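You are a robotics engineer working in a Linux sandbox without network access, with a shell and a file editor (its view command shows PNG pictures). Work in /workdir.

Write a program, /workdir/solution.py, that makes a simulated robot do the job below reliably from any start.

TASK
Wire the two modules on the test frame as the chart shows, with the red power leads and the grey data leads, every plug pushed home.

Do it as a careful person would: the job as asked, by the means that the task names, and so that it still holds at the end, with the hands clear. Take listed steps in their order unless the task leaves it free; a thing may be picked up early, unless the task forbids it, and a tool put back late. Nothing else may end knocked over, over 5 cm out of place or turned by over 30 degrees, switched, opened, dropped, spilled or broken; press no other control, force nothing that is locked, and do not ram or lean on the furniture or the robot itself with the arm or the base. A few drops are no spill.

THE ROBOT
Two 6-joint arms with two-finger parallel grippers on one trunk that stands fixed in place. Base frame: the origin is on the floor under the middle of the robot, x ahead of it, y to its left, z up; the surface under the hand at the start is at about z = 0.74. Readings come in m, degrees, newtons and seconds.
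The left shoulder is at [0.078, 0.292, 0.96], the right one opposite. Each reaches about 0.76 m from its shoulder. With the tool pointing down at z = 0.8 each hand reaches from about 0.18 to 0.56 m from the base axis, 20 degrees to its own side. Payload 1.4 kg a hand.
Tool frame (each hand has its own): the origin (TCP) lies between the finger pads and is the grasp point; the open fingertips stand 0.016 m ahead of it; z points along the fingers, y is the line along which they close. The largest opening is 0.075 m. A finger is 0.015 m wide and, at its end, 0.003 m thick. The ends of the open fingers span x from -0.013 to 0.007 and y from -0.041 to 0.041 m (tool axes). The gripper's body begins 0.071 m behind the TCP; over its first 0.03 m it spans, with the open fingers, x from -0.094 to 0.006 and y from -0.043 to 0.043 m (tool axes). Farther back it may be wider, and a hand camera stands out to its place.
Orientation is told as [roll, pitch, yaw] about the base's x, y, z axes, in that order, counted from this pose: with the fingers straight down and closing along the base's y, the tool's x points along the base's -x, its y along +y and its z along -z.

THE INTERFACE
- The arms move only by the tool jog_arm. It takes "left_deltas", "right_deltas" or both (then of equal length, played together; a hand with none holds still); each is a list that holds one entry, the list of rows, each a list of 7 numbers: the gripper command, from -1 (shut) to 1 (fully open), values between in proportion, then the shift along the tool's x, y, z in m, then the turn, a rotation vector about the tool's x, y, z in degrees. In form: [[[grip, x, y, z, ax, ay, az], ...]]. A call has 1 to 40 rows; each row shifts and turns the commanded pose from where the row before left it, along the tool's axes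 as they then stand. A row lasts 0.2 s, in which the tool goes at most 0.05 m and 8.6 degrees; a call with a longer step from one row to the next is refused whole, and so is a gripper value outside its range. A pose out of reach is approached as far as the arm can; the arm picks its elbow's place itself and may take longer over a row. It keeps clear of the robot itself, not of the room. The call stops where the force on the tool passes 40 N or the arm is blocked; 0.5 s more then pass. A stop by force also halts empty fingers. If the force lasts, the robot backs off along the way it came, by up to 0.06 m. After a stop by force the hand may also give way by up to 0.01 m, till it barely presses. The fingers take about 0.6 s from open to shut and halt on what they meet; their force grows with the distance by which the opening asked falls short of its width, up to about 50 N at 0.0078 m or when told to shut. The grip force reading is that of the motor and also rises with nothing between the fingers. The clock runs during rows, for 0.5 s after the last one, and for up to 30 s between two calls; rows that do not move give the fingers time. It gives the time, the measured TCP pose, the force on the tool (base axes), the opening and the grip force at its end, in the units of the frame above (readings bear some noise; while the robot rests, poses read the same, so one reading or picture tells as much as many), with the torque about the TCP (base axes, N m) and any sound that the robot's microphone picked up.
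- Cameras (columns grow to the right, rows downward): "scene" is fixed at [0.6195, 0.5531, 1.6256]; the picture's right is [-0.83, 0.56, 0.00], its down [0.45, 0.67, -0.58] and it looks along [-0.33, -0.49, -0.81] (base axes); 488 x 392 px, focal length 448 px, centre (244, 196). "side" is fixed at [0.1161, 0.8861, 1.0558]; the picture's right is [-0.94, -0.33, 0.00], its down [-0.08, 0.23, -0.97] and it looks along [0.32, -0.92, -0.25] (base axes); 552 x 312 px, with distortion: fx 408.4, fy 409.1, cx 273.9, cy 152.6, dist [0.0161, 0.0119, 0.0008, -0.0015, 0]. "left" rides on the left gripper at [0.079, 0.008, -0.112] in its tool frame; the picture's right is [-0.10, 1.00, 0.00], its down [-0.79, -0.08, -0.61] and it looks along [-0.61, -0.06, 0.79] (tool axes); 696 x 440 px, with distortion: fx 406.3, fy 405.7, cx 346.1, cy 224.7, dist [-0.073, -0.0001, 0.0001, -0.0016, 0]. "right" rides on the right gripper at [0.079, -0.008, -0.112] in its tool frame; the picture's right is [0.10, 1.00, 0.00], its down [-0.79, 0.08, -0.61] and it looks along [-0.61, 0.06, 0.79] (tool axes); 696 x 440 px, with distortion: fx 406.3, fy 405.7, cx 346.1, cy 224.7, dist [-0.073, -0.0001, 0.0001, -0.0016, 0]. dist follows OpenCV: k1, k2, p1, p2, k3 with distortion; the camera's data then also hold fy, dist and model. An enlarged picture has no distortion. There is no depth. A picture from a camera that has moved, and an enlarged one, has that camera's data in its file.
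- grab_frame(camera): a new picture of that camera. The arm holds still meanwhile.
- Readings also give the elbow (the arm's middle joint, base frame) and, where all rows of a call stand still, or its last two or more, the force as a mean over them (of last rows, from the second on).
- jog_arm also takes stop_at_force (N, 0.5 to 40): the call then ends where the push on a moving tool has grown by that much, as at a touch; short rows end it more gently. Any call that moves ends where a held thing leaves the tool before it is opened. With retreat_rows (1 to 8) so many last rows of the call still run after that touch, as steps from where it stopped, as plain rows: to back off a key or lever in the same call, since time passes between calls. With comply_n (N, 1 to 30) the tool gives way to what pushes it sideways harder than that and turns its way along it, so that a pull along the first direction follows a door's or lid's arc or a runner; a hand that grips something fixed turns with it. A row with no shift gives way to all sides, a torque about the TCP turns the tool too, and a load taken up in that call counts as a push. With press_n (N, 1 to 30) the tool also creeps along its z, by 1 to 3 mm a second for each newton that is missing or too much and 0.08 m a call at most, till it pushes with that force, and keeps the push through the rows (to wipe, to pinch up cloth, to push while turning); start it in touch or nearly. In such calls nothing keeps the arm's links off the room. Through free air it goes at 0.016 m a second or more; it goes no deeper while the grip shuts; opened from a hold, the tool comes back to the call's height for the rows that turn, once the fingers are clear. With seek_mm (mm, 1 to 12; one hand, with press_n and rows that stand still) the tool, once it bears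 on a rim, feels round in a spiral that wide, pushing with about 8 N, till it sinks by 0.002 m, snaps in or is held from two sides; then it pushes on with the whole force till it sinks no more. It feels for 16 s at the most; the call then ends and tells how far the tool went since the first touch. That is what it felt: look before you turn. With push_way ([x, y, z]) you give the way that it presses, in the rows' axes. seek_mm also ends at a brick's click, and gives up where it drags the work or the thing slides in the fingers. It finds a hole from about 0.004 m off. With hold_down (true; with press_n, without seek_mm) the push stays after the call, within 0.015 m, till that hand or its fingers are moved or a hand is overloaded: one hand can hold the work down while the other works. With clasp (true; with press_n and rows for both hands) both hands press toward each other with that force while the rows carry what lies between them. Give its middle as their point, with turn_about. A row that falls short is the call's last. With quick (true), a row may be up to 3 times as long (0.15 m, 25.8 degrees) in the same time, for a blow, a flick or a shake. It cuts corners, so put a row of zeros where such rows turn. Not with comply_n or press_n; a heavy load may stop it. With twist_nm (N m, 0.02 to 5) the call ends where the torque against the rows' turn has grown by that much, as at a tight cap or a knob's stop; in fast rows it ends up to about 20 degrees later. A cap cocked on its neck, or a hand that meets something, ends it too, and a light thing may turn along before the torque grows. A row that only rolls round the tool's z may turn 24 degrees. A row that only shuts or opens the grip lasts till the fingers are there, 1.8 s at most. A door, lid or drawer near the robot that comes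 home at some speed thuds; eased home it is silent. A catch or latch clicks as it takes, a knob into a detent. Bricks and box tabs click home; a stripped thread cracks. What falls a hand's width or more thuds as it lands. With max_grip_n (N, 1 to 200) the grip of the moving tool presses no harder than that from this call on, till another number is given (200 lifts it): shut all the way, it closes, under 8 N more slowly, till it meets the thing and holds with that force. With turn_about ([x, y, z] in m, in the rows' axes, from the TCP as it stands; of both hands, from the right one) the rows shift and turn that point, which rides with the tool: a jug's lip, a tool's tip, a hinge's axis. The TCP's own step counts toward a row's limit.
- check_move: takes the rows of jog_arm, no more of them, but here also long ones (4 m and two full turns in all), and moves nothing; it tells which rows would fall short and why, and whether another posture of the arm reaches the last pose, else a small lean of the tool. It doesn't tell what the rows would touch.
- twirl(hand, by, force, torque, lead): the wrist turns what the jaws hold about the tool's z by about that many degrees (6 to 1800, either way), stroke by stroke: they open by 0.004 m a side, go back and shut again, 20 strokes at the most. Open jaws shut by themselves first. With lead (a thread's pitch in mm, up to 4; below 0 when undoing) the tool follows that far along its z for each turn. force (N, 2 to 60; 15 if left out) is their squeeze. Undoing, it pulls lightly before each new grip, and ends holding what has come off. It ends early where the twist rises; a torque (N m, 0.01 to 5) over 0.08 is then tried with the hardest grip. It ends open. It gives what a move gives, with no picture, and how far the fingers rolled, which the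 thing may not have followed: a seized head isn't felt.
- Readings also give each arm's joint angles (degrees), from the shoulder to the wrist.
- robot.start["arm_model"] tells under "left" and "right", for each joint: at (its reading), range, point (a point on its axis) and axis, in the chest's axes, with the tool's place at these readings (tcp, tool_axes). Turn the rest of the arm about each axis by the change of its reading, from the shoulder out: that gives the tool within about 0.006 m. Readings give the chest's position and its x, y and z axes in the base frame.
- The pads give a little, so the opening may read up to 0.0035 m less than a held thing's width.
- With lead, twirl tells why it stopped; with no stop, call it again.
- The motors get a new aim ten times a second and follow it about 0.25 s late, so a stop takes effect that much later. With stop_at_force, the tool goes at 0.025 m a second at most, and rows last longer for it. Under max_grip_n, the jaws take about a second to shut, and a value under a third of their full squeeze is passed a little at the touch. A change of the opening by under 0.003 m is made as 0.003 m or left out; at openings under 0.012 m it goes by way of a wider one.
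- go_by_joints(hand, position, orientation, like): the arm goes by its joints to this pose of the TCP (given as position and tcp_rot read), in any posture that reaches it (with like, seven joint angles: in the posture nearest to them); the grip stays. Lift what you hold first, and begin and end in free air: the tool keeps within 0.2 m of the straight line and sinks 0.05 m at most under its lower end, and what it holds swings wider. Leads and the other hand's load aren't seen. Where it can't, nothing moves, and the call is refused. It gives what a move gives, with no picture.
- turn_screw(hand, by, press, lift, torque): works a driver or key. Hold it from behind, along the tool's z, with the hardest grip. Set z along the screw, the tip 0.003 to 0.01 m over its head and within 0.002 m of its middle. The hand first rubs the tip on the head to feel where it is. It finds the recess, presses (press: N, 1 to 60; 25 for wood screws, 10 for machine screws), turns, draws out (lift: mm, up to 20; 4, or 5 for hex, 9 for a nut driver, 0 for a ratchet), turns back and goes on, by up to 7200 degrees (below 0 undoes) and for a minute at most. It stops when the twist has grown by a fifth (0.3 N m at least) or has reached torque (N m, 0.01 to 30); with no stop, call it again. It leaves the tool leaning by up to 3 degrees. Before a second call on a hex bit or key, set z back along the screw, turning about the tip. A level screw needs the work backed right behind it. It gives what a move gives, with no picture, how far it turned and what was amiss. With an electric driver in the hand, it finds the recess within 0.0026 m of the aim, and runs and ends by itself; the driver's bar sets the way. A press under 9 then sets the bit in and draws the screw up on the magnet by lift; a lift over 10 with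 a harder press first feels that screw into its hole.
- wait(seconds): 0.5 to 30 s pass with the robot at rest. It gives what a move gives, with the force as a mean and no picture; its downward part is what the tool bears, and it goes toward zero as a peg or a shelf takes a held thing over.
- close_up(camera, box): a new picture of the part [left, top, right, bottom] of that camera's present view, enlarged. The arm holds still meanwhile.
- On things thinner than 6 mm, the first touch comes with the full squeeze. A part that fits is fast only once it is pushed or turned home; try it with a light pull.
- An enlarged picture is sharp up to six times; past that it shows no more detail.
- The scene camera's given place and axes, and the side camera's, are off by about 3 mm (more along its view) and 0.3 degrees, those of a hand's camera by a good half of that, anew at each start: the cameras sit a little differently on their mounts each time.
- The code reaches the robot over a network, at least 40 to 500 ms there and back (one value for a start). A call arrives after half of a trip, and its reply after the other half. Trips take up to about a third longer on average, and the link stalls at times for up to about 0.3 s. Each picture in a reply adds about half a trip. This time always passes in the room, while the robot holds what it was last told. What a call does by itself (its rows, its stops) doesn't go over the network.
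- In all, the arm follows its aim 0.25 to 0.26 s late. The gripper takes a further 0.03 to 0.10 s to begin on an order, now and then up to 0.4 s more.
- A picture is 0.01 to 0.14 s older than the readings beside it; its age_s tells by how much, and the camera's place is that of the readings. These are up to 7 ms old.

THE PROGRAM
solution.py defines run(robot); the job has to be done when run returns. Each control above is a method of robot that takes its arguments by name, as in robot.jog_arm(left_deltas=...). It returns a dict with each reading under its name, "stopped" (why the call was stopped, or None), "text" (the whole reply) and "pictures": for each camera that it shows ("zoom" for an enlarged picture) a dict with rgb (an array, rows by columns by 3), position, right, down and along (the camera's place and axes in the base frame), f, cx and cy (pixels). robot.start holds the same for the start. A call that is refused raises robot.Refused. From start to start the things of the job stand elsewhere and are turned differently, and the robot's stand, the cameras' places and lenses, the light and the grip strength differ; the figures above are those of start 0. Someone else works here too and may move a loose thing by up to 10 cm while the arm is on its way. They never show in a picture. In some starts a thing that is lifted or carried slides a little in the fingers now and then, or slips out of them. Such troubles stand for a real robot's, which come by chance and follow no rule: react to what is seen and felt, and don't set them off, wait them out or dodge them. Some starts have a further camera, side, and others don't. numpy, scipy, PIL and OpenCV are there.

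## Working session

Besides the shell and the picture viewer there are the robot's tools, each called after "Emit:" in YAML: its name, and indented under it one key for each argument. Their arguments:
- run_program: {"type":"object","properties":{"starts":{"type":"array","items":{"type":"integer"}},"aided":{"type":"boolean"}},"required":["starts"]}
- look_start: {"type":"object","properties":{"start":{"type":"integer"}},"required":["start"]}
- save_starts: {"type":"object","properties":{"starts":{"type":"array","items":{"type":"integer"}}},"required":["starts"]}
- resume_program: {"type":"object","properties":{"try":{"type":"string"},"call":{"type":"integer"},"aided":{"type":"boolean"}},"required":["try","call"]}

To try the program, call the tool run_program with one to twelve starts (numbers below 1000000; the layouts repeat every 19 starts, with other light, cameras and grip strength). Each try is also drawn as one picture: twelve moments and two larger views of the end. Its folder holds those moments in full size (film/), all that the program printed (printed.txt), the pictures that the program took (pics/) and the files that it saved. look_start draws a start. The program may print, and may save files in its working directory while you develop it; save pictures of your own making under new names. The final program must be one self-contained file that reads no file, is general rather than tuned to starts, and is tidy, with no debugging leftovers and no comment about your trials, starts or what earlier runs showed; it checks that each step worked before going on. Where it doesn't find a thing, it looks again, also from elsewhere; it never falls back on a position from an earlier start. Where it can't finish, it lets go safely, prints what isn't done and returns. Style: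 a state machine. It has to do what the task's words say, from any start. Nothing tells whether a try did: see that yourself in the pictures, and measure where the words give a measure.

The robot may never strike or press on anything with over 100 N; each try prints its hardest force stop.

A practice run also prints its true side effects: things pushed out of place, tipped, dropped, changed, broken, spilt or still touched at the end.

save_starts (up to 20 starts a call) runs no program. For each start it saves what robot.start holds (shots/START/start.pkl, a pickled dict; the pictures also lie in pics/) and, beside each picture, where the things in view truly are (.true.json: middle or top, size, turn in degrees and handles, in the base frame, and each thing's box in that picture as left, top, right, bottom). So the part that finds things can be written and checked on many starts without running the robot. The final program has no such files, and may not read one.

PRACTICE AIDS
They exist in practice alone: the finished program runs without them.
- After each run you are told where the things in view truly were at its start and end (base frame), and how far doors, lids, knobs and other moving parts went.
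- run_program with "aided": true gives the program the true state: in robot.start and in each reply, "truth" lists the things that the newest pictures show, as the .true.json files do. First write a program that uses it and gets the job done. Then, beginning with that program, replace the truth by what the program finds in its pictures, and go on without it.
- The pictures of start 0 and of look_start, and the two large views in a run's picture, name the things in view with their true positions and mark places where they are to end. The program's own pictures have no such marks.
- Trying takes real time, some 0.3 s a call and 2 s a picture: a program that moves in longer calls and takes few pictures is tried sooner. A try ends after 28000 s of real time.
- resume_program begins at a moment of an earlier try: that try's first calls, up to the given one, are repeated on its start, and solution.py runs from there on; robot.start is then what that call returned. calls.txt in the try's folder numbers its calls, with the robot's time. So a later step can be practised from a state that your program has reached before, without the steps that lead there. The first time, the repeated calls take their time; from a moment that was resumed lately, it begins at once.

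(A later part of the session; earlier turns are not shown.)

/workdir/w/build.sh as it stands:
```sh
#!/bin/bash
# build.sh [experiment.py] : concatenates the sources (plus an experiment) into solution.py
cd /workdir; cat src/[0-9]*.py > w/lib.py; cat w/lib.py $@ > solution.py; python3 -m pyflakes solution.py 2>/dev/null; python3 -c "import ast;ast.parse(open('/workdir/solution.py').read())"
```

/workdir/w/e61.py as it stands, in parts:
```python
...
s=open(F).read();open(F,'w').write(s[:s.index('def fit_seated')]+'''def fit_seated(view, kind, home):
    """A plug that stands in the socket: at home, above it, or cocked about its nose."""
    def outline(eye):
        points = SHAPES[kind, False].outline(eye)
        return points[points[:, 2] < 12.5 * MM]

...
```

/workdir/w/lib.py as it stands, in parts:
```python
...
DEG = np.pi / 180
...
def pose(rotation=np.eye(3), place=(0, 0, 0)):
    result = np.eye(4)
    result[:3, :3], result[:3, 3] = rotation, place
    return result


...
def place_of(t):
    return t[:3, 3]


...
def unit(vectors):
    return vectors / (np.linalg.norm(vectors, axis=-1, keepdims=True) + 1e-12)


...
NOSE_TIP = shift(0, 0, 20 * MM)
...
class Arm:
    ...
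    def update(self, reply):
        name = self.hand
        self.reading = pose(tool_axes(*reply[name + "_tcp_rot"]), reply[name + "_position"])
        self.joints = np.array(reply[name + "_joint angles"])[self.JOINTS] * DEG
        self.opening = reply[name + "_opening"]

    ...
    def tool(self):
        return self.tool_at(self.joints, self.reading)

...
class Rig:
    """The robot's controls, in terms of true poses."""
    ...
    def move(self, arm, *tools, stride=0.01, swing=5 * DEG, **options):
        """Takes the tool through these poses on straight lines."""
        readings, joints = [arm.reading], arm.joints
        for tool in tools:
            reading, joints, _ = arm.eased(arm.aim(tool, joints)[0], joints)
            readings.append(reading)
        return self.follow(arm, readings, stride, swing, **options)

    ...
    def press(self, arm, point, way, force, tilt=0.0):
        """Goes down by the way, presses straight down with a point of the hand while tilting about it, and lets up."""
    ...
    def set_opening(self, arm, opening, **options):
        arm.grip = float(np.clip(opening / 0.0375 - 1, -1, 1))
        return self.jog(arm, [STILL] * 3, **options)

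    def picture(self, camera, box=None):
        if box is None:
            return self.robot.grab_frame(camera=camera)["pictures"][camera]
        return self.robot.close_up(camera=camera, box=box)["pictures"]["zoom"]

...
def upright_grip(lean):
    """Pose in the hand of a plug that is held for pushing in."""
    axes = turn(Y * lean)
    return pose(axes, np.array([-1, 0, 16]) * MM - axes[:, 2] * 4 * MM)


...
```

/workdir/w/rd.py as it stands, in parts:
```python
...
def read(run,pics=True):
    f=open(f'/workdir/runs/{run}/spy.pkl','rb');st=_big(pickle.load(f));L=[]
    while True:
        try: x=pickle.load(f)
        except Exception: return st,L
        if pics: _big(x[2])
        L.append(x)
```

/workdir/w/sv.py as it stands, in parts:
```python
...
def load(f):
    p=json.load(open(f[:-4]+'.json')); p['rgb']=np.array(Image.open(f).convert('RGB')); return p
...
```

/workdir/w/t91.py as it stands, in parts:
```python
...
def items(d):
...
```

View /workdir/w/a.png

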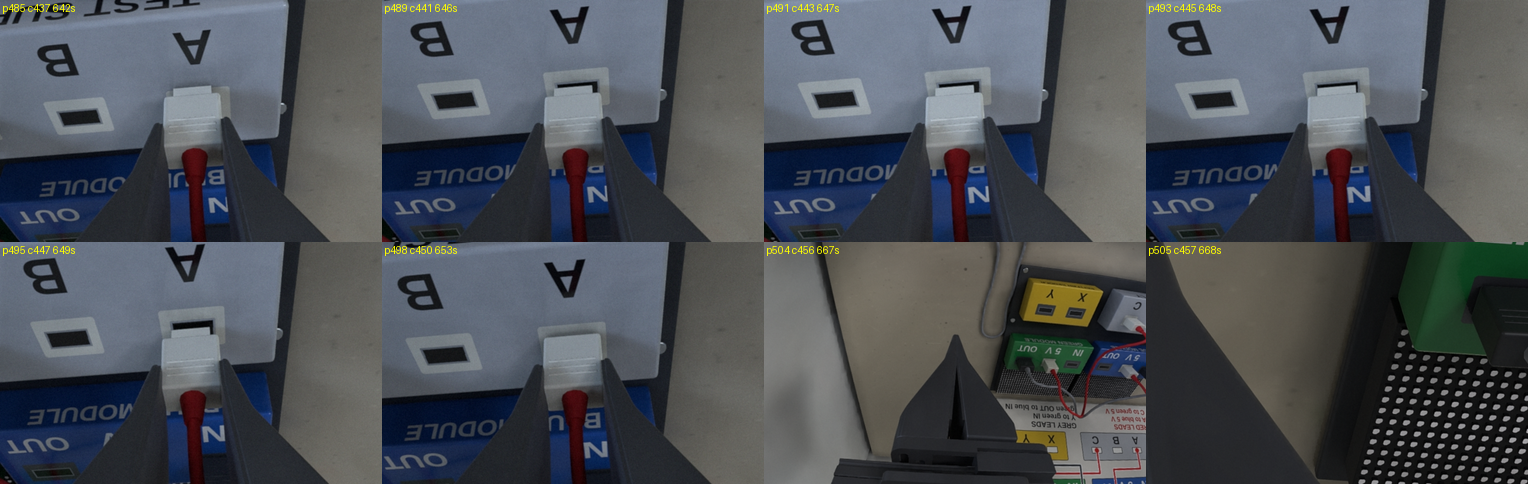

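```bash
cd /workdir && cat w/dev.py && cat w/spy.py | head -60 && cat w/xa.py && cat w/xb.py && cat src/40_arm.py
```

```text
# ---- development wrappers
import time as _t, sys as _sys, traceback as _tb
_LOG=open('log.txt','w');_SUM=open('sum.txt','w');_J=[None]
def _n(): return _J[0].rig.robot.n
def log(*a): print('[%d]'%_n(),*a,file=_LOG,flush=True)
def note(s): print(s,end=' ',file=_SUM,flush=True)
def _wrap(name,after):
    f=globals()[name]
    def g(*a,**k):
        t=_t.process_time();r=f(*a,**k);after(r,_t.process_time()-t,*a,**k);return r
    globals()[name]=g
def _fr(p): return apply(inverse(_J[0].frame),p)*1e3
def _near(p):
    T=[t for t in _J[0].rig.robot.truth if 'plug' in t['name']]
    if not T: return ''
    t=min(T,key=lambda t:np.linalg.norm(np.array(t['centre'])-p));d=(np.array(t['centre'])-p)*1e3
    return 'true %s%s yaw %.0f tilt %.0f'%(t['name'][0],d,wrapped((t['yaw']-90)*DEG)/DEG,t.get('tilt',0)) if np.linalg.norm(d)<40 else 'FALSE'
def _a_frame(f,t,v,F,d):
    if f is None: log('  frame none');dots(v,name='%03d'%_n());return
    log('  frame',sv(step_between(F,f.pose)),'%.2f %d %.1fs'%(f.support,f.amount,t));dots(v,f,name='%03d'%_n(),text='frame %.2f'%f.support)
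def _a_plug(f,t,v,shape,C,*a,**k):
    if f is None: log('  plug none');dots(v,name='%03d'%_n());return
    log('  plug',_fr(f.pose[:3,3]),np.array(attitude(f.pose))/DEG,'%.2f %d %.1fs'%(f.support,f.amount,t),_near(f.pose[:3,3]));dots(v,f,name='%03d'%_n(),text='plug %.2f'%f.support)
def _a_held(f,t,v,shape,tool,*a):
    if f is not None:
        H=inverse(tool)@f.pose;log('  held lean %.1f'%(lean_of(H)/DEG),H[:3,3]*1e3,'open %.1f'%(_J[0].arm.opening*1e3))
        dots(v,f,name='%03d'%_n(),text='held %.2f lean %.0f'%(f.support,lean_of(H)/DEG))
def _a_grasp(g,t,*a): len(a)>4 or log('  grasp',g and (g.quarter,g.lean,g.depth,round(g.roll/DEG)),'%.1fs'%t)
def _a_spots(r,t,v,*a):
    log('  spots',_fr(r)[:,:2].round().astype(int).tolist() if len(r) else [],'%.1fs'%t)
_wrap('fit_frame',_a_frame);_wrap('fit_plug',_a_plug);_wrap('fit_held',_a_held);_wrap('plan_grasp',_a_grasp);_wrap('plug_spots',_a_spots)
_wrap('plan_slide',lambda r,t,*a:log('  slide',r and (r[1]*1e3,Rotation.from_matrix(r[0][:3,:3]@np.diag([-1,1,-1.])).as_euler('xyz',degrees=True)),'%.1fs'%t))
_wrap('fit_fingers',lambda f,t,v,arm:(log('  fingers',sv(step_between(arm.camera@inverse(arm.given_mount),f.pose)),'%.2f'%f.support),dots(v,f,name='%03d'%_n())))
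def _method(cls,name,before=None,after=None):
    f=getattr(cls,name)
    def g(s,*a,**k):
        if before: before(s,*a,**k)
        try: r=f(s,*a,**k)
        except (Setback,s.rig.robot.Refused if cls is Job else Setback) as e:
            if name in STATES and e is not s.__dict__.get('_e'): s._e=e;log('SETBACK',e);note('!!%d:%s!!'%(_n(),str(e)[:70]));s._fails=getattr(s,'_fails',0)+1;_snapshot(s)
            raise
        if after: after(s,r,*a,**k)
        return r
    g.__name__=name;setattr(cls,name,g)
STATES=[n for n in list(Job.__dict__)[list(Job.__dict__).index('locate'):] if not n.startswith('_')]
SKIP=3
def _enter(name):
    def f(s):
        log(name,s.arm and s.arm.hand,getattr(s,'socket',''))
        if name in('survey','grip','verify'): note('\n%d %s'%(_n(),name[0].upper()))
        elif name in('pivot','present','lay_down','finish','slide','lay_out','brush','start_over'): note('%s%d'%({'pivot':'pv','present':'pr'}.get(name,name),_n()))
        elif name=='release': note('OK:%s'%s.socket)
        if name not in('locate','assign','take','release'):
            d={k:v for k,v in s.__dict__.items() if k not in('rig','locate','_e')};_pk.dump((name,_plain(d),_plain(s.rig.arms)),open('state%d.pkl'%_n(),'wb'))
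    return f
def _plain(o):
    if isinstance(o,Arm): return('Arm',o.hand,o.__dict__)
    if isinstance(o,Shape): return('Shape',o.kind,o.edgewise)
    if isinstance(o,Grasp): return None
    if isinstance(o,dict): return{k:_plain(v) for k,v in o.items()}
    return o
for _k in STATES: _method(Job,_k,_enter(_k))
def _true_height(s,socket):
    h=seat(s.frame,socket,0)[:3,3];T=[t for t in s.rig.robot.truth if 'plug' in t['name']]
    if not T: return ''
    t=min(T,key=lambda t:np.linalg.norm(np.array(t['centre'])-h));return '%.0f'%(t['centre'][2]*1e3-SOCKETS[socket][1][2]-753)
_method(Job,'sight_socket',after=lambda s,r:log('  miss',sv(s.miss),s.arm.force,'true h',_true_height(s,s.socket)))
_method(Job,'push',before=lambda s,f,*a,**k:f==TRIAL_PUSH and note('(%.1f,%.1f)'%tuple(s.miss[3:5]*1e3)),after=lambda s,r,f,*a,**k:note(('TILT' if k.get('tilt') else '')+'%s%.1f|%s'%({3:'f',12:'t%.1f,%.1f,'%tuple(s.miss[3:5]*1e3),30:'F',38:'H'}[f],r*1e3,_true_height(s,s.socket))))
_method(Job,'sight_seated',after=lambda s,r,k:(note('%s=%s|%s'%(k,None if r is None else '%.1f'%(r*1e3),_true_height(s,k))),log('  seated',k,r)))
_wrap('fit_seated',lambda f,t,v,k,h:(log('  seated fit',sv(step_between(h,f.pose)),'%.2f'%f.support),dots(v,f,name='%03d'%_n(),text='seated %.2f'%f.support)))
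_method(Job,'sight_held',after=lambda s,r,*a:note('H%.0f(%.0f,%.0f)'%(lean_of(s.held)/DEG,s.held[0,3]*1e3,s.held[2,3]*1e3)))
_method(Job,'inspect',after=lambda s,r:note('%s(%.0f,%.0f,h%.0f,t%.0f,r%.0f)q%dl%d'%(s.kind[0],*_fr(s.plug[:3,3])[:2],wrapped(attitude(s.plug)[0]-np.pi)/DEG,attitude(s.plug)[1]/DEG,attitude(s.plug)[2]/DEG,*((s.grasp.quarter,s.grasp.lean) if s.grasp else (9,99)))))
_method(Job,'survey',after=lambda s,r:(log('  pick',_fr(s.plug[:3,3]),'others',[_fr(p[:3,3])[:2].round().tolist() for p in s.loose]),_snapshot(s) if SNAP else 0))
def _a_jog(s,r,arm,steps,**k):
    h=s.robot.last.get('heard')
    if r or h or np.abs(arm.force).max()>10: log('  jog',k or '',arm.force,'%.1f'%(arm.opening*1e3),h or '',(r or '')[:150])
    if h: note('*' if h=='snap' else '<%s>'%h)
    if r and k.get('stop_at_force',0)>15: note('<held %d>'%_n())
_method(Rig,'jog',after=_a_jog)
SNAP=True
def _snapshot(s,r=None):
    if s.frame is None: return
    v=View(s.rig.robot.start['pictures']['scene']);v=View(s.rig.picture('scene',v.box_round(apply(s.frame,box_corners(-120,200,-330,330,0,60)))));dots(v,name='%03ds'%_n())
RESUME=None
def run(robot):
    try:
        if RESUME is None: j=_J[0]=Job(Spy(robot));j.run()
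        else:
            import os;k=os.getcwd().split('_start')[1].split('/')[0];name,n=RESUME;n=n[int(k)] if isinstance(n,dict) else n
            folder='/workdir/runs/%s_start%s/'%(name,k)
            name,d,arms=_pk.load(open(folder+'state%d.pkl'%n,'rb'));j=_J[0]=Job.__new__(Job);j.reseated=[];j.picked=[];r=j.rig=Rig.__new__(Rig);r.robot=Spy(robot);r.robot.n=n;r.heard='';r.arms={}
            r.robot.start=_pk.load(open(folder+'spy.pkl','rb'))
            for p in r.robot.start['pictures'].values(): p['rgb']=cv2.imdecode(p['rgb'],1)
            r.robot.f=open('spy.pkl','wb');_pk.dump(_small(r.robot.start),r.robot.f)
            for h in HANDS: a=r.arms[h]=Arm.__new__(Arm);a.__dict__=arms[h][2]
            for k,v in d.items(): setattr(j,k,r.arms[v[1]] if isinstance(v,tuple) and isinstance(v[0],str) and v[:1]==('Arm',) else SHAPES[v[1:]] if isinstance(v,tuple) and isinstance(v[0],str) and v[:1]==('Shape',) else v)
            j._fails=0;j.pops=j.snaps=0;j.locate=getattr(j,globals().get('BEGIN') or name);j.run()
    except SystemError as e: note('LIMIT');_J[0].rig.robot.made=-9
    except Exception: log(_tb.format_exc());note('CRASH');print(_tb.format_exc()[-600:])
    note('END%d'%_n());_J[0].rig.robot.made=-9;_snapshot(_J[0])

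import pickle as _pk
np.set_printoptions(precision=1,suppress=True,linewidth=200)
cv2.setNumThreads(1)
LIMIT=1300
def _small(rep):
    if not isinstance(rep,dict) or not rep.get('pictures'): return rep
    return {**rep,'pictures':{k:{**p,'rgb':cv2.imencode('.jpg',np.asarray(p['rgb'],np.uint8),[1,96,cv2.IMWRITE_JPEG_SAMPLING_FACTOR,cv2.IMWRITE_JPEG_SAMPLING_FACTOR_444])[1]} for k,p in rep['pictures'].items()}}
class Spy:
    def __init__(s,robot):
        s.r=robot;s.start=robot.start;s.Refused=robot.Refused;s.f=open('spy.pkl','wb');_pk.dump(_small(s.start),s.f);s.n=0;s.last={};s.truth=[]
    def __getattr__(s,name):
        def call(**k):
            s.n+=1;s.made=s.__dict__.get('made',0)+1
            if s.made>LIMIT: raise SystemError('call limit')
            try: rep=getattr(s.r,name)(**k)
            except s.Refused as e:
                _pk.dump((name,k,str(e)),s.f);s.f.flush();raise
            if rep.get('pictures'): s.truth=rep.get('truth') or []
            _pk.dump((name,k,_small(rep)),s.f);s.f.flush();s.last=rep;return rep
        return call
_N=[0]
def dots(v,*fs,name=None,gain=None,text=''):
    gain=gain or min(3,150/max(20,np.percentile(v.rgb,70)))
    im=np.clip(v.rgb[:,:,::-1]*gain*(1-.25*v.blocked[...,None]),0,255).astype(np.uint8).copy()
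    for f in fs:
      if f is not None and f.amount:
        for p,a in zip(v.project(apply(f.pose,f.points[:,:3])),f.agrees): cv2.circle(im,tuple(map(int,np.clip((p-.5)*8,-9e4,9e4))),9,(0,255,0) if a else (0,0,255),-1,cv2.LINE_AA,3)
    cv2.putText(im,f'{name} {text}',(5,im.shape[0]-10),0,.6,(0,255,255),2)
    if name: cv2.imwrite(f'v{name}.jpg',im)
    return im
def sv(step): return step*np.r_[[1/DEG]*3,[1e3]*3]
import pickle
np.set_printoptions(precision=1,suppress=True,linewidth=200)
MODE='rock'
class R:
    def __init__(s,robot):
        s.r=robot; s.start=pickle.load(open('/workdir/shots/250875/start.pkl','rb')); s.Refused=robot.Refused
    def __getattr__(s,n):
        def call(**k):
            r=getattr(s.r,n)(**k)
            if n=='jog_arm': print(np.array(r['left_position'])*1e3,r['left_tcp_rot'],r['left_ft_force'],r['left_opening'],r.get('heard'),(r['stopped'] or '')[:90])
            return r
        return call
def run(robot):
    rig=Rig(R(robot)); arm=rig.arms['left']; arm.update(robot.start); arm.command=arm.reading; arm.grip=-1.0
    nose=place_of(upright_grip(33*DEG)@NOSE_TIP)
    if MODE=='rock':
        base=arm.reading; tip=apply(base,nose)
        def at(f,v): return arm.wind_up(-Z*f,nose)@pose(place=tip)@pose(turn(np.array(v)*DEG))@pose(place=-tip)@base
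        last=arm.reading
        for f,v in ((12,(0,0,0)),(12,(0,4,0)),(12,(0,8,0)),(12,(0,-4,0)),(12,(4,2,0)),(12,(-4,2,0)),(12,(0,0,0))):
            nxt=at(f,v); print(f,v,end=' ')
            if rig.follow(arm,[last,nxt],0.003,1.5*DEG): nxt=arm.reading
            last=nxt
            if 'snap' in rig.heard: break
    else:
        rig.set_opening(arm,0.031); rig.set_opening(arm,0.031); rig.set_opening(arm,0)
        for f in (30,38):
            rig.press(arm,nose,0,f)
            if 'snap' in rig.heard: break
import pickle
np.set_printoptions(precision=1,suppress=True,linewidth=200)
def show(r,h): print(np.array(r[h+'_position'])*1e3,r[h+'_tcp_rot'],r[h+'_ft_force'],r[h+'_opening'],r.get('heard'),(r['stopped'] or '')[:90])
class R:
    def __init__(s,robot):
        s.r=robot; s.start=pickle.load(open('/workdir/shots/250875/start.pkl','rb')); s.Refused=robot.Refused
    def __getattr__(s,n):
        def call(**k):
            r=getattr(s.r,n)(**k)
            if n=='jog_arm': show(r,H)
            return r
        return call
def run(robot):
    global H
    H='left' if robot.start['clock']<300 else 'right'
    show(robot.start,H)
    rig=Rig(R(robot)); arm=rig.arms[H]; arm.update(robot.start); arm.command=arm.reading; arm.grip=-1.0
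    if H=='left':
        for _ in range(3): rig.move(arm,shift(0,0,.025)@arm.tool,stride=.003)
    else:
        rig.picture(H,[200,60,500,250]); rig.picture('scene',[120,100,280,230])
# ---------------------------------------------------------------- the arms

class Arm:
    """An arm's kinematics, and the errors of its readings as learnt from pictures of the test frame.

    The errors are: joint offsets (6), sag of the joints under the hand's weight (6), a step
    of the arm's base (6) and a step of the hand (6).
    """

    JOINTS = [0, 1, 3, 4, 5, 6]
    ERROR_SPREAD = np.r_[np.array([2, 2, 2, 4, 3, 3]) * DEG, np.array([0.01, 3, 3, 12, 3, 3]) * DEG,
                         np.full(3, 0.7 * DEG), np.full(3, 16 * MM), np.full(3, 0.25 * DEG), np.full(3, 4 * MM)]
    UNEXPLAINED = spread(0.12, 0.35)
    STIFFNESS = np.array([400, 350, 350, 15, 12.5, 12.5])  # of the joints, N m a radian
    LEAST_BEND = 42 * DEG  # of the elbow; a straighter arm doesn't follow its commands
    FLEX = 1 / 6000  # of the links, m a newton

    def __init__(self, hand, start):
        model = start["arm_model"][hand]
        chest = pose(np.array(start["chest axes"], float).T, start["chest position"])
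        self.hand, self.grip = hand, 1.0
        self.rest = np.array(model["at"])[self.JOINTS] * DEG
        self.limits = np.array(model["range"])[self.JOINTS] * DEG
        self.limits[2, 0] = self.LEAST_BEND
        self.pivots = apply(chest, np.array(model["point"])[self.JOINTS])
        self.axes = unit(np.array(model["axis"], float)[self.JOINTS]) @ chest[:3, :3].T
        self.update(start)
        self.rest_pose = self.command = self.reading
        self.lens = start["pictures"][hand]
        self.given_mount = inverse(self.reading) @ given_camera_pose(self.lens)
        self.mount = self.given_mount
        self.errors, self.covariance = np.zeros(24), np.diag(self.ERROR_SPREAD ** 2)
        self.sightings = []

    def update(self, reply):
        name = self.hand
        self.reading = pose(tool_axes(*reply[name + "_tcp_rot"]), reply[name + "_position"])
        self.joints = np.array(reply[name + "_joint angles"])[self.JOINTS] * DEG
        self.opening = reply[name + "_opening"]

    def chain(self, joints):
        """The tool's pose as it would read at these joint angles, and the joints' pivots and axes."""
        rotation, offset, pivots, axes = np.eye(3), np.zeros(3), [], []
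        for pivot, axis, angle in zip(self.pivots, self.axes, joints - self.rest):
            pivots.append(rotation @ pivot + offset)
            axes.append(rotation @ axis)
            swing = turn(axes[-1] * angle)
            rotation, offset = swing @ rotation, swing @ (offset - pivots[-1]) + pivots[-1]
        return pose(rotation, offset) @ self.rest_pose, np.array(pivots), np.array(axes)

    def camera_at(self, joints, reading):
        """The camera's true pose at a reading, and how a step of it (base axes) depends on the errors."""
        plain, pivots, axes = self.chain(joints)
        weights = [(apply(plain, (-0.045, 0, -0.11)), 1.0, 6), (pivots[3], 0.7, 3), (pivots[2], 0.8, 2)]
        torques = sum(mass * (np.cross(at - pivots, -Z) * axes).sum(1) * (np.arange(6) < carriers)
                      for at, mass, carriers in weights)
        torques[1:3] -= (0.6, 0.35)
        bent, pivots, axes = self.chain(joints + self.errors[:6] + self.errors[6:12] * torques)
        hand = from_step(self.errors[12:18]) @ bent @ inverse(plain) @ reading @ from_step(self.errors[18:])
        by_joint = np.c_[axes, np.cross(pivots, axes)].T
        return hand @ self.given_mount, np.hstack([by_joint, by_joint * torques, np.eye(6), adjoint(hand)])

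    def tool_at(self, joints, reading):
        """The tool's true pose at a reading."""
        return self.camera_at(joints, reading)[0] @ inverse(self.mount)

    @property
    def tool(self):
        return self.tool_at(self.joints, self.reading)

    @property
    def camera(self):
        return self.camera_at(self.joints, self.reading)[0]

    def doubt(self, thing):
        """Covariance of a fixed thing's pose, in its own axes, as this arm's camera would see it."""
        camera, jacobian = self.camera_at(self.joints, self.reading)
        jacobian, own = adjoint(inverse(thing)) @ jacobian, adjoint(inverse(thing) @ camera)
        return jacobian @ self.covariance @ jacobian.T + 4 * own @ self.UNEXPLAINED @ own.T

    def learn(self, view, fit, frame):
        """Refits the errors with one more sighting of the test frame."""
        seen = inverse(view.pose) @ fit.pose
        own = adjoint(inverse(seen))
        soften = np.linalg.inv(np.eye(6) + fit.information @ own @ self.UNEXPLAINED @ own.T)
        self.sightings.append((self.joints, self.reading, seen, soften @ fit.information, soften @ fit.pull))
        for _ in range(3 if len(self.sightings) < 6 else 1):
            information, pull = np.diag(self.ERROR_SPREAD ** -2), -self.errors / self.ERROR_SPREAD ** 2
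            for joints, reading, seen, weight, offset in self.sightings:
                camera, jacobian = self.camera_at(joints, reading)
                jacobian = adjoint(inverse(frame)) @ jacobian
                information += jacobian.T @ weight @ jacobian
                pull += jacobian.T @ (weight @ step_between(camera @ seen, frame) - offset)
            self.covariance = np.linalg.inv(information)
            self.errors = self.errors + self.covariance @ pull

    def wind_up(self, force, point):
        """How the command has to move (base axes) for the soft joints to press with a force at a point of the hand."""
        plain, pivots, axes = self.chain(self.joints)
        torques = np.cross(axes, apply(plain, point) - pivots) @ force
        return pose(place=force * self.FLEX) @ self.chain(self.joints + torques / self.STIFFNESS)[0] @ inverse(plain)

    def solve(self, reading, joints):
        """Joint angles for a reading, and their least margin to a limit (negative: out of reach)."""
        for _ in range(30):
            now, pivots, axes = self.chain(joints)
            step = step_between(now, reading)
            error = np.r_[0.2 * now[:3, :3] @ step[:3], now[:3, :3] @ step[3:]]
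            if np.linalg.norm(error) < 2e-4:
                return joints, np.minimum(joints - self.limits[:, 0], self.limits[:, 1] - joints).min()
            jacobian = np.c_[0.2 * axes, np.cross(axes, now[:3, 3] - pivots)].T
            change = np.linalg.solve(jacobian.T @ jacobian + 2e-5 * np.eye(6), jacobian.T @ error)
            joints = joints + change * min(1, 0.4 / np.abs(change).max())
        return joints, -1.0

    def aim(self, tool, joints=None):
        """The reading, joint angles and joint margin at which the tool truly has this pose."""
        joints, reading = self.rest if joints is None else joints, tool
        for _ in range(3):
            reading = reading @ inverse(self.tool_at(joints, reading)) @ tool
            joints, margin = self.solve(reading, joints)
        return reading, joints, margin

    def eased(self, reading, joints):
        """The reading, its joint angles and margin, leaning outward where the arm or the wrist needs it."""
        for _ in range(10):
            found, margin = self.solve(reading, joints)
            stretched = margin == -1 or found[2] < self.LEAST_BEND + DEG
            excess = 4 * DEG if stretched else found[3] - (self.limits[3, 1] - 1.5 * DEG)
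            if excess < 0:
                break
            axis = unit(np.cross(reading[:3, 3] - self.pivots[0], Z))
            reading = pose(turn(axis * (excess + 0.3 * DEG)) @ reading[:3, :3], reading[:3, 3])
        return reading, found, margin
```

```bash
cd /workdir && cat > w/xc.py <<'E'
import pickle,glob
np.set_printoptions(precision=1,suppress=True,linewidth=200)
MODE='asis'
def show(r,h): print(np.array(r[h+'_position'])*1e3,r[h+'_tcp_rot'],r[h+'_ft_force'],r[h+'_opening'],r.get('heard'),(r['stopped'] or '')[:90])
class R:
    def __init__(s,robot):
        s.r=robot; s.start=pickle.load(open('/workdir/shots/444051/start.pkl','rb')); s.Refused=robot.Refused
    def __getattr__(s,n):
        def call(**k):
            r=getattr(s.r,n)(**k)
            if n=='jog_arm': show(r,H)
            else: print('   ',[(t['centre'],t.get('tilt'),t.get('yaw')) for t in r.get('truth',[]) if 'plug' in t['name'] and abs(t['centre'][1]-.063)<.01 and abs(t['centre'][0]-.372)<.01])
            return r
        return call
H='left'
def run(robot):
    rig=Rig(R(robot)); arm=rig.arms[H]; arm.grip=-1.0
    r=robot.wait(seconds=.5); show(r,H); arm.update(r); arm.command=arm.reading
    look=lambda: rig.picture(H,[230,150,470,330])
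    look()
    nose=place_of(upright_grip(20*DEG)@NOSE_TIP)
    if MODE=='push':
        for f in (20,30): rig.press(arm,nose,0,f); look()
    rig.set_opening(arm,0.034); look()
    back = unit(arm.tool[:3, 0] * (1, 1, 0)); low = pose(place=0.035 * (back + Z)) @ arm.tool
    rig.move(arm, pose(place=0.01 * (back + Z)) @ arm.tool); look()
    rig.move(arm, low); look()
    rig.move(arm, pose(place=0.02 * back + 0.11 * Z) @ low, stride=0.005, stop_at_force=20); rig.picture(H)
    robot.wait(seconds=20); rig.picture(H)
E
w/build.sh w/xc.py
```

```text
(no output)
```

Emit:
save_starts:
  starts: [444051]

```text
shots/444051: start.pkl, pics/000_scene.true.json, pics/000_right.true.json, pics/000_left.true.json, pics/000_side.true.json
```

Emit:
resume_program:
  try: "069_start444051"
  call: 450
  aided: true

```text
start 444051: the program ran to its end; ended at 685 s after 12 calls; force stops 0; side effects: none; picture: runs/071_start444051/film.png
truly, at the start (base frame, m): red power lead middle [0.472, 0.27, 0.743]; power plug middle [0.37, 0.324, 0.746], turned -108.0 degrees; power plug middle [0.357, 0.284, 0.746], turned -108.0 degrees; red power lead middle [0.532, 0.179, 0.743]; power plug middle [0.43, 0.224, 0.746], turned -100.0 degrees; power plug middle [0.423, 0.183, 0.746], turned -100.0 degrees; grey data lead middle [0.357, -0.25, 0.743]; data plug middle [0.238, -0.247, 0.746], turned -65.0 degrees; data plug middle [0.256, -0.285, 0.746], turned -65.0 degrees; grey data lead middle [0.546, -0.347, 0.743]; data plug middle [0.435, -0.383, 0.746], turned -62.0 degrees; data plug middle [0.456, -0.42, 0.746], turned -62.0 degrees; relay middle [0.355, 0.445, 0.752], turned -89.0 degrees; wiring chart middle [0.701, -0.007, 0.873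], turned -90.0 degrees; fuse middle [0.275, 0.495, 0.752], turned -87.0 degrees
truly, at the end (base frame, m): red power lead middle [0.455, 0.079, 0.884]; power plug middle [0.373, 0.063, 0.795], turned -90.0 degrees; power plug middle [0.472, 0.022, 0.789], turned -90.0 degrees; red power lead middle [0.476, -0.074, 0.816]; power plug middle [0.472, -0.142, 0.789], turned -89.0 degrees; power plug middle [0.372, -0.033, 0.793], turned -89.0 degrees; grey data lead middle [0.357, -0.25, 0.743]; data plug middle [0.238, -0.247, 0.746], turned -65.0 degrees; data plug middle [0.256, -0.285, 0.746], turned -65.0 degrees; grey data lead middle [0.508, -0.062, 0.82]; data plug middle [0.472, -0.19, 0.789], turned -90.0 degrees; data plug middle [0.472, 0.07, 0.789], turned -91.0 degrees; wiring chart middle [0.701, -0.007, 0.873], turned -90.0 degrees; relay middle [0.355, 0.445, 0.752], turned -89.0 degrees
[365.9  54.4 818.1] [-0.6, -16.7, -2.0] [0.9, -1.0, 1.8] 0.019 None 
    [([0.373, 0.063, 0.795], 2, -90.0)]
[365.9  54.6 818.2] [-0.5, -16.7, -1.9] [-0.5, 0.2, -0.2] 0.034 None 
    [([0.373, 0.063, 0.795], 3, -90.0)]
[356.5  54.6 826.1] [-0.6, -16.6, -2.1] [-0.5, 1.4, -2.5] 0.034 None 
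    [([0.373, 0.063, 0.795], 3, -90.0)]
[330.2  56.2 853.2] [-0.7, -16.6, -2.1] [2.9, -2.5, 0.0] 0.034 None 
    [([0.373, 0.063, 0.795], 3, -90.0)]
[311.6  56.3 963.3] [-0.4, -16.7, -1.9] [3.2, -2.5, 0.6] 0.034 None 
    [([0.373, 0.063, 0.795], 3, -90.0)]
    [([0.373, 0.063, 0.795], 3, -90.0)]
```

```bash
cd /workdir && sed -i "s/^MODE='asis'/MODE='push'/" w/xc.py && w/build.sh w/xc.py && tail -22 solution.py
```

```text
    def __getattr__(s,n):
        def call(**k):
            r=getattr(s.r,n)(**k)
            if n=='jog_arm': show(r,H)
            else: print('   ',[(t['centre'],t.get('tilt'),t.get('yaw')) for t in r.get('truth',[]) if 'plug' in t['name'] and abs(t['centre'][1]-.063)<.01 and abs(t['centre'][0]-.372)<.01])
            return r
        return call
H='left'
def run(robot):
    rig=Rig(R(robot)); arm=rig.arms[H]; arm.grip=-1.0
    r=robot.wait(seconds=.5); show(r,H); arm.update(r); arm.command=arm.reading
    look=lambda: rig.picture(H,[230,150,470,330])
    look()
    nose=place_of(upright_grip(20*DEG)@NOSE_TIP)
    if MODE=='push':
        for f in (20,30): rig.press(arm,nose,0,f); look()
    rig.set_opening(arm,0.034); look()
    back = unit(arm.tool[:3, 0] * (1, 1, 0)); low = pose(place=0.035 * (back + Z)) @ arm.tool
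    rig.move(arm, pose(place=0.01 * (back + Z)) @ arm.tool); look()
    rig.move(arm, low); look()
    rig.move(arm, pose(place=0.02 * back + 0.11 * Z) @ low, stride=0.005, stop_at_force=20); rig.picture(H)
    robot.wait(seconds=20); rig.picture(H)
```

Emit:
resume_program:
  try: "069_start444051"
  call: 450
  aided: true

```text
start 444051: the program ran to its end; ended at 693 s after 18 calls; force stops 0; side effects: none; picture: runs/072_start444051/film.png
truly, at the start (base frame, m): red power lead middle [0.472, 0.27, 0.743]; power plug middle [0.37, 0.324, 0.746], turned -108.0 degrees; power plug middle [0.357, 0.284, 0.746], turned -108.0 degrees; red power lead middle [0.532, 0.179, 0.743]; power plug middle [0.43, 0.224, 0.746], turned -100.0 degrees; power plug middle [0.423, 0.183, 0.746], turned -100.0 degrees; grey data lead middle [0.357, -0.25, 0.743]; data plug middle [0.238, -0.247, 0.746], turned -65.0 degrees; data plug middle [0.256, -0.285, 0.746], turned -65.0 degrees; grey data lead middle [0.546, -0.347, 0.743]; data plug middle [0.435, -0.383, 0.746], turned -62.0 degrees; data plug middle [0.456, -0.42, 0.746], turned -62.0 degrees; relay middle [0.355, 0.445, 0.752], turned -89.0 degrees; wiring chart middle [0.701, -0.007, 0.873], turned -90.0 degrees; fuse middle [0.275, 0.495, 0.752], turned -87.0 degrees
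truly, at the end (base frame, m): red power lead middle [0.454, 0.082, 0.881]; power plug middle [0.372, 0.063, 0.793], turned -91.0 degrees; power plug middle [0.472, 0.022, 0.789], turned -89.0 degrees; red power lead middle [0.476, -0.074, 0.816]; power plug middle [0.472, -0.142, 0.789], turned -89.0 degrees; power plug middle [0.372, -0.033, 0.793], turned -89.0 degrees; grey data lead middle [0.357, -0.25, 0.743]; data plug middle [0.238, -0.247, 0.746], turned -65.0 degrees; data plug middle [0.256, -0.285, 0.746], turned -65.0 degrees; grey data lead middle [0.508, -0.062, 0.82]; data plug middle [0.472, -0.19, 0.789], turned -90.0 degrees; data plug middle [0.472, 0.07, 0.789], turned -91.0 degrees; wiring chart middle [0.701, -0.007, 0.873], turned -90.0 degrees; relay middle [0.355, 0.445, 0.752], turned -89.0 degrees
[366.1  54.4 818.2] [-0.6, -16.7, -2.0] [2.1, -1.5, 2.5] 0.019 None 
    [([0.373, 0.063, 0.795], 2, -90.0)]
[363.8  55.  813.9] [-0.2, -16.1, -2.3] [-0.9, 0.7, 22.7] 0.019 None 
[365.3  53.7 815.9] [-0.4, -16.6, -2.3] [-3.7, 3.8, 4.1] 0.019 None 
    [([0.373, 0.063, 0.793], 2, -90.0)]
[360.2  58.4 807.3] [0.3, -15.2, -2.5] [-1.1, 0.4, 32.8] 0.019 None 
[365.   55.7 814. ] [-0.4, -16.2, -2.3] [-3.0, 1.4, 19.1] 0.019 None 
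    [([0.372, 0.063, 0.793], 1, -90.0)]
[361.1  59.9 805.8] [-0.1, -15.2, -2.3] [-1.3, 1.1, 2.0] 0.034 None 
    [([0.372, 0.063, 0.793], 1, -90.0)]
[349.1  60.5 813.6] [0.4, -14.6, -2.7] [3.1, -1.5, 0.3] 0.034 None 
    [([0.372, 0.063, 0.793], 1, -91.0)]
[326.6  61.4 839.9] [0.0, -15.4, -2.3] [-2.5, 1.6, -1.3] 0.034 None 
    [([0.372, 0.063, 0.793], 1, -91.0)]
[305.2  61.9 953.2] [-0.1, -15.1, -2.2] [-2.0, 3.6, -2.3] 0.034 None 
    [([0.372, 0.063, 0.793], 1, -91.0)]
    [([0.372, 0.063, 0.793], 1, -91.0)]
```

```bash
cd /workdir && w/build.sh && cat w/s && w/s 068 | head -70 | cut -c1-260
```

```text
#!/bin/bash
# s RUN [starts...] : summaries, with insertions shortened unless FULL=1
cd /workdir; r=$1; shift; for d in $(if [ $# -gt 0 ]; then for k in $@; do echo runs/${r}_start$k; done; else ls -d runs/${r}_start*; fi); do echo "== ${d#runs/} $(cat $d/sum.txt)"; done | python3 -c "
import sys,re,os
last=None
for l in sys.stdin:
    if not os.environ.get('FULL'):
        l=re.sub(r'\(-?[\d.]+,-?[\d.]+\) (\* )?t-?[\d.]+,-?[\d.]+,',r'\1t',l);l=re.sub(r'\|-?\d*','',l);l=re.sub(r' f[789]\.\d','',l)
    l=l.replace('the plug ','').replace('stopped in row','row');print(l.rstrip()[:420])"
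== 068_start197989
34 S d(-78,-194,h25,t1,r-0)q0l5 H85(7,12) pv53 pr73 H19(-6,17) t6.6 * F-0.1 OK:green OUT
101 S d(12,-211,h12,t1,r0)q0l-5 H95(10,11) pv116 pr135 H29(-2,19) t4.6 * F-0.3 OK:blue IN
159 S p(-120,112,h-21,t0,r0)q0l10 H79(9,14) pv181 pr199 H23(-3,21) t7.3 t7.4 t4.5 * F-0.3 OK:A
255 S p(-105,152,h-19,t1,r-0)q9l99 slide266 p(-115,172,h-21,t6,r-2)q0l15 H84(8,14) pv284 pr302 H28(-6,24) t4.7 * F-0.1 OK:green 5 V
334 G <pop> pr340 H19(-4,11) t7.7 t6.1 * F-0.1 OK:C
385 S p(-68,307,h22,t1,r-2)q0l35 H56(5,16) pv402 pr417 H19(-2,20) t6.4 * F-0.3 OK:blue 5 V
445 S p(46,226,h-27,t-3,r17)q0l20 H67(6,18) pv459 pr475 H15(-3,22) t4.0 * F-0.3 OK:A
499 S d(62,-331,h-22,t1,r-0)q0l35 H93(11,11) pv514 pr534 H12(-3,17) t3.2 * F-0.5 OK:Y
566 S d(49,-321,h68,t1,r0)q0l35 H56(4,18) pv579 pr594 H21(-4,18) t4.8 F2.2 * H-0.7 OK:green IN
624 V green OUT=0.7 green 5 V=0.8 Y=0.4 green IN=0.4 blue IN=0.7 C=0.4 blue 5 V=0.4 A=0.4 finish649 END650
== 068_start24857
32 S d(-107,-205,h-8,t5,r-0)q0l35 H60(6,19) pv52 pr67 H23(-4,20) t4.2 * F-0.3 OK:green OUT
97 S d(22,-212,h1,t5,r0)q0l20 H71(6,15) pv116 pr131 H31(-0,20) t6.4 * F-0.1 OK:blue IN
159 S p(-112,184,h-0,t5,r6)q0l15 H79(9,14) pv182 !!189:row 3 (left hand): the held thing left the tool; the comman!!
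192 S p(-37,216,h13,t-3,r0)q0l25 H62(5,17) pv218 pr234 H19(-5,21) t4.0 * F-0.1 OK:A
258 S start_over304
304 G <pop> lay_out311 pr316 H19(-3,11) t2.3 * F-0.1 OK:A
342 S p(5,244,h-51,t3,r90)q3l15 H74(9,15) pv357 pr374 H29(-2,19) t6.9 * F-0.9 OK:green 5 V
398 G <pop> pr404 H18(-1,12) * t1.4 OK:C
431 S p(17,320,h-26,t-3,r0)q0l30 H58(4,17) pv445 pr460 H17(-4,21) t4.7 * F-0.1 OK:blue 5 V
488 S p(79,264,h-43,t-1,r0)q0l10 H79(9,14) pv507 pr525 H14(-3,22) * t0.7 OK:A
550 S d(-112,-334,h-20,t4,r-1)q0l35 H60(6,19) pv569 pr584 H23(-4,19) t2.5 * F-0.1 OK:Y
610 S d(-27,-293,h40,t1,r0)q0l25 H66(5,16) pv623 pr639 H23(-6,17) t6.3 * F-1.0 OK:green IN
671 V green OUT=0.7 green 5 V=0.3 Y=0.3 green IN=1.1 blue IN=0.9 C=1.9 C=1.8 C=2.0
696 G <pop> pr702 H18(-5,10) brush713 t5.1 * F-0.2 OK:C
736 V blue IN=1.5 blue IN=0.6 blue 5 V=0.5 A=1.1 C=0.4 green OUT=0.7 green 5 V=0.3 Y=0.2 green IN=1.1 finish764 END765
== 068_start250875
32 S d(-95,-168,h1,t1,r-0)q0l5 H85(9,12) pv50 pr70 H14(-4,17) t3.9 * F-0.0 OK:green OUT
98 S d(25,-191,h-1,t2,r0)q9l99 slide106 d(20,-213,h1,t2,r0)q0l5 H85(9,12) pv122 pr141 H25(-5,18) t6.4 * F-0.4 OK:X
173 G <pop> pr181 H37(-4,13) t2.4 * F-0.3 OK:blue IN
205 S p(-100,127,h6,t-3,r0)q0l0 H94(12,12) pv225 pr245 H20(-2,22) t5.1 * F-1.5 OK:A
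269 S p(-68,174,h-6,t-3,r0)q9l99 slide277 p(-80,200,h-5,t-3,r0)q0l5 H85(10,13) pv293 pr312 H14(-3,21) t3.7 * F-1.2 OK:C
336 G <pop> pr343 H19(-3,12) t3.9 * F-0.2 OK:green 5 V
373 G <pop> pr380 H18(-4,11) t6.4 * F-0.7 OK:C
412 S p(-20,368,h-15,t-3,r-0)q0l25 H60(5,17) pv426 pr441 H24(-3,21) t3.7 * F-0.4 OK:blue 5 V
467 S p(65,262,h-40,t-0,r0)q0l5 H85(9,12) pv481 pr500 H12(-3,21) t4.4 * F-0.4 OK:A
530 S d(-23,-354,h0,t1,r0)q0l25 H68(8,16) pv545 pr562 H28(-4,17) t6.4 * F-0.2 OK:Y
586 S d(16,-322,h56,t2,r0)q0l35 H67(5,18) pv599 pr616 !!623:in the hand can't be made out!! lay_down626
630 S d(-67,9,h-71,t29,r10)q9l99 slide654 !!664:isn't where it was seen!!
668 S start_over690
690 G <pop> lay_out697 pr702 H19(-3,12) t6.4 * F1.6 OK:Y
728 S d(7,-282,h121,t-1,r1)q0l20 H77(8,16) pv741 pr758 H32(-3,18) t5.6 * F-0.2 OK:green IN
786 V green OUT=1.1 green 5 V=0.4 Y=2.6 Y=2.1 Y=2.0
801 G <pop> pr807 H17(-2,11) brush818 t3.6 * F-0.3 OK:Y
837 V green OUT=1.8 green OUT=0.7 green OUT=1.4 green 5 V=0.5 green IN=0.1 Y=0.7 blue IN=1.1 C=0.5 blue 5 V=0.2 A=0.4 finish868 END869
== 068_start420142
34 S d(-91,-185,h-27,t2,r0)q0l25 H65(4,17) pv56 pr72 H21(-6,18) t6.2 * F-0.4 OK:green OUT
96 S d(19,-201,h-7,t4,r-0)q0l20 H62(6,20) pv115 pr131 H32(-6,20) t4.5 * F-0.1 OK:X
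155 G <pop> pr162 H21(-3,11) t7.7 t7.7 t7.7 t7.7 t5.9 * F-0.2 OK:blue IN
224 S p(-123,174,h-14,t2,r-0)q0l15 H69(6,21) pv247 pr263 H18(-5,25) t3.6 * F-0.4 OK:A
295 S p(-75,237,h-42,t1,r17)q0l15 H70(7,16) pv310 pr325 H31(1,20) t6.2 * F-0.6 OK:green 5 V
349 G <pop> pr355 H18(-4,12) t3.6 * F-0.1 OK:C
387 S p(51,294,h-34,t-3,r0)q0l20 H67(7,17) pv401 pr417 H15(-3,22) t6.7 * F-0.3 OK:blue 5 V
441 S p(94,265,h-51,t6,r0)q0l15 H80(7,12) pv471 pr490 H15(-4,20) * t1.0 OK:A
511 S d(-71,-353,h-23,t-3,r-0)q0l20 H66(6,16) pv532 pr548 H18(-5,18) t3.7 * F0.1 OK:Y
580 S d(-12,-303,h44,t1,r0)q0l25 H66(6,16) pv593 pr609 H19(-5,19) t7.6 t6.4 * F-0.3 OK:green IN
646 V green OUT=0.8 green 5 V=0.5 Y=1.0 green IN=2.1 green IN=None green IN=None
664 G <pop> pr670 H15(-4,12) brush681 t6.3 * F-0.1 OK:green IN
708 V green OUT=0.8 green 5 V=0.3 Y=1.0 green IN=0.2 blue IN=0.6 C=0.7 blue 5 V=0.2 A=1.5 A=1.5 A=1.5 finish739 END740
== 068_start541645
32 S d(-127,-142,h4,t3,r0)q0l20 H72(8,16) pv53 pr70 H33(-5,19) t5.0 * F-0.1 OK:green OUT
96 S d(-75,-174,h35,t5,r1)q0l15 H79(7,13) pv116 pr133 H23(-3,18) t6.5 * F-0.1 OK:blue IN
165 S p(12,233,h-22,t-2,r0)q0l0 H90(10,12) pv184 pr204 H13(-3,22) t3.7 * F-0.3 OK:A
236 S p(19,265,h-52,t5,r-0)q0l25 H66(6,18) pv253 pr269 H17(-4,22) t4.2 * F-0.5 OK:C
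299 G <pop> pr306 H19(-3,12) t4.3 * F-0.1 OK:green 5 V
330 G <pop> pr337 H19(-2,12) t4.1 * F-0.3 OK:C
363 S p(-97,322,h21,t-2,r-0)q0l30 H56(4,18) pv379 pr394 H19(-4,21) t4.2 * F-0.6 OK:blue 5 V
426 S p(40,227,h-25,t-3,r20)q0l15 H74(8,17) pv440 pr457 H15(-3,23) * t0.7 OK:A
478 S d(-121,-203,h-13,t4,r-0)q0l30 H67(7,18) pv499 pr515 H27(-5,18) t2.7 * F-0.0 OK:YException ignored on flushing sys.stdout:
BrokenPipeError: [Errno 32] Broken pipe
```

```bash
cd /workdir && ls runs | sed 's/_start.*//' | sort | uniq -c | tail -22; for d in runs/068_*; do echo $d $(grep -o -E "(t[-0-9.,]+\|[-0-9]* )?(F[-0-9.]+\|[-0-9]* )?(H[-0-9.]+\|[-0-9]* )?\* [tFH][^ ]* OK:[a-zA-Z]+( [IO5][A-Z]*)?" $d/sum.txt | sed -E 's/.*\* ([tFH])[^ ]* OK:.*/\1/' | tr '\n' ' '); done
```

```text
     12 061
     12 068
     12 069
      1 071
      1 072
runs/068_start197989 F F F F F F F F H
runs/068_start24857 F F F F F t F t F F F
runs/068_start250875 F F F F F F F F F F F F F
runs/068_start420142 F F F F F F F t F F F
runs/068_start541645 F F F F F F F t F F
runs/068_start619237 F F F F F F F F F F F
runs/068_start627963 F F F F F F F F F F F F F F
runs/068_start631781 F F F F F F F F F F
runs/068_start710972 F F F F F F F F F F F F
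runs/068_start908039 F F F t F F F F F F
runs/068_start936649 F F F F F F F F H F F
runs/068_start945580 F F F t t F F F F F F
```

```bash
cd /workdir && python3 - <<'E'
import re,glob,collections
rows=[]
for d in sorted(glob.glob('runs/0[4-6]*_start*/sum.txt')):
    s=open(d).read()
    s=re.sub(r'\(-?[\d.]+,-?[\d.]+\) (\* )?t-?[\d.]+,-?[\d.]+,',r'\1t',s)
    ev=[(m.start(),m.group(1),float(m.group(2)),m.group(3),m.group(4)) for m in re.finditer(r'\* ([tFH])(-?[\d.]+)\|?(-?\d*) (?:<[^>]*> )*OK:(green OUT|green IN|green 5 V|blue IN|blue 5 V|[ABCXY])',s)]
    for k,(p,f,h,th,sock) in enumerate(ev):
        nxt=[e[0] for e in ev[k+1:] if e[4]==sock]
        seg=s[p:nxt[0] if nxt else None]
        v=re.findall(r'(?<![A-Za-z])'+re.escape(sock)+r'=([-\d.]+|None)\|?(-?\d*)',seg)
        rows.append((d.split('/')[1],f,h,th,sock,v))
import numpy as np
for f in 'tFH':
    h=np.array([r[2] for r in rows if r[1]==f]); print(f,len(h),np.percentile(h,[0,5,25,50,75,90,95,99,100]).round(1))
print('light:'); 
for r in rows:
    if r[1]=='t' and r[0]>='050': print(r)
print('firm and high:')
for r in rows:
    if r[1]!='t' and r[2]>0.1 and r[0]>='045': print(r)
E
```

```text
t 7 [0.7 0.7 0.8 0.8 1.  1.2 1.3 1.4 1.4]
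F 124 [-1.5 -0.7 -0.3 -0.2 -0.1  0.   0.1  0.8  1.6]
H 2 [-0.7 -0.7 -0.6 -0.6 -0.5 -0.4 -0.4 -0.4 -0.4]
light:
('068_start24857', 't', 1.4, '', 'C', [('1.9', ''), ('1.8', ''), ('2.0', '')])
('068_start24857', 't', 0.7, '', 'A', [('1.1', '')])
('068_start420142', 't', 1.0, '', 'A', [('1.5', ''), ('1.5', ''), ('1.5', '')])
('068_start541645', 't', 0.7, '', 'A', [('1.1', '')])
('068_start908039', 't', 0.8, '', 'A', [])
('068_start945580', 't', 0.8, '', 'C', [])
('068_start945580', 't', 1.0, '', 'green 5 V', [('1.4', ''), ('1.2', ''), ('1.2', '')])
firm and high:
('068_start250875', 'F', 1.6, '', 'Y', [('2.6', ''), ('2.1', ''), ('2.0', '')])
('068_start619237', 'F', 0.2, '', 'X', [])
('068_start631781', 'F', 0.2, '', 'green IN', [('1.0', '')])
('068_start710972', 'F', 1.0, '', 'green IN', [('2.8', ''), ('2.5', ''), ('3.3', '')])
('068_start936649', 'F', 0.3, '', 'blue 5 V', [('0.9', '')])
```

```bash
cd /workdir && python3 - <<'E'
import re,glob
for d in sorted(glob.glob('runs/068_start*/sum.txt')):
    for l in open(d).read().split('\n'):
        if re.match(r'\d+ V',l):
            v=re.findall(r'(green OUT|green IN|green 5 V|blue IN|blue 5 V|[ABCXY])=([-\d.]+|None)',l)
            g={}
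            for k,x in v: g.setdefault(k,[]).append(x)
            print(d.split('/')[1],{k:x for k,x in g.items() if len(x)>1})
E
w/s 069 2>/dev/null | head -3; cat runs/069_start582027/printed.txt
```

```text
068_start197989 {}
068_start24857 {'C': ['1.9', '1.8', '2.0']}
068_start24857 {'blue IN': ['1.5', '0.6']}
068_start250875 {'Y': ['2.6', '2.1', '2.0']}
068_start250875 {'green OUT': ['1.8', '0.7', '1.4']}
068_start420142 {'green IN': ['2.1', 'None', 'None']}
068_start420142 {'A': ['1.5', '1.5', '1.5']}
068_start541645 {}
068_start619237 {}
068_start627963 {}
068_start631781 {'green OUT': ['1.4', '1.0']}
068_start710972 {'green IN': ['3.0', '2.5', '3.7']}
068_start710972 {'green IN': ['2.8', '2.5', '3.3']}
068_start710972 {}
068_start908039 {}
068_start936649 {}
068_start945580 {'green 5 V': ['1.4', '1.2', '1.2']}
== 069_start164997
== 069_start310751
== 069_start353703
Setback: the plug doesn't go in
Setback: the plug doesn't go in
Setback: the fingers hold too little of the plug
Setback: the fingers hold too little of the plug
Setback: the plug isn't where it was seen
All leads are plugged in.
```

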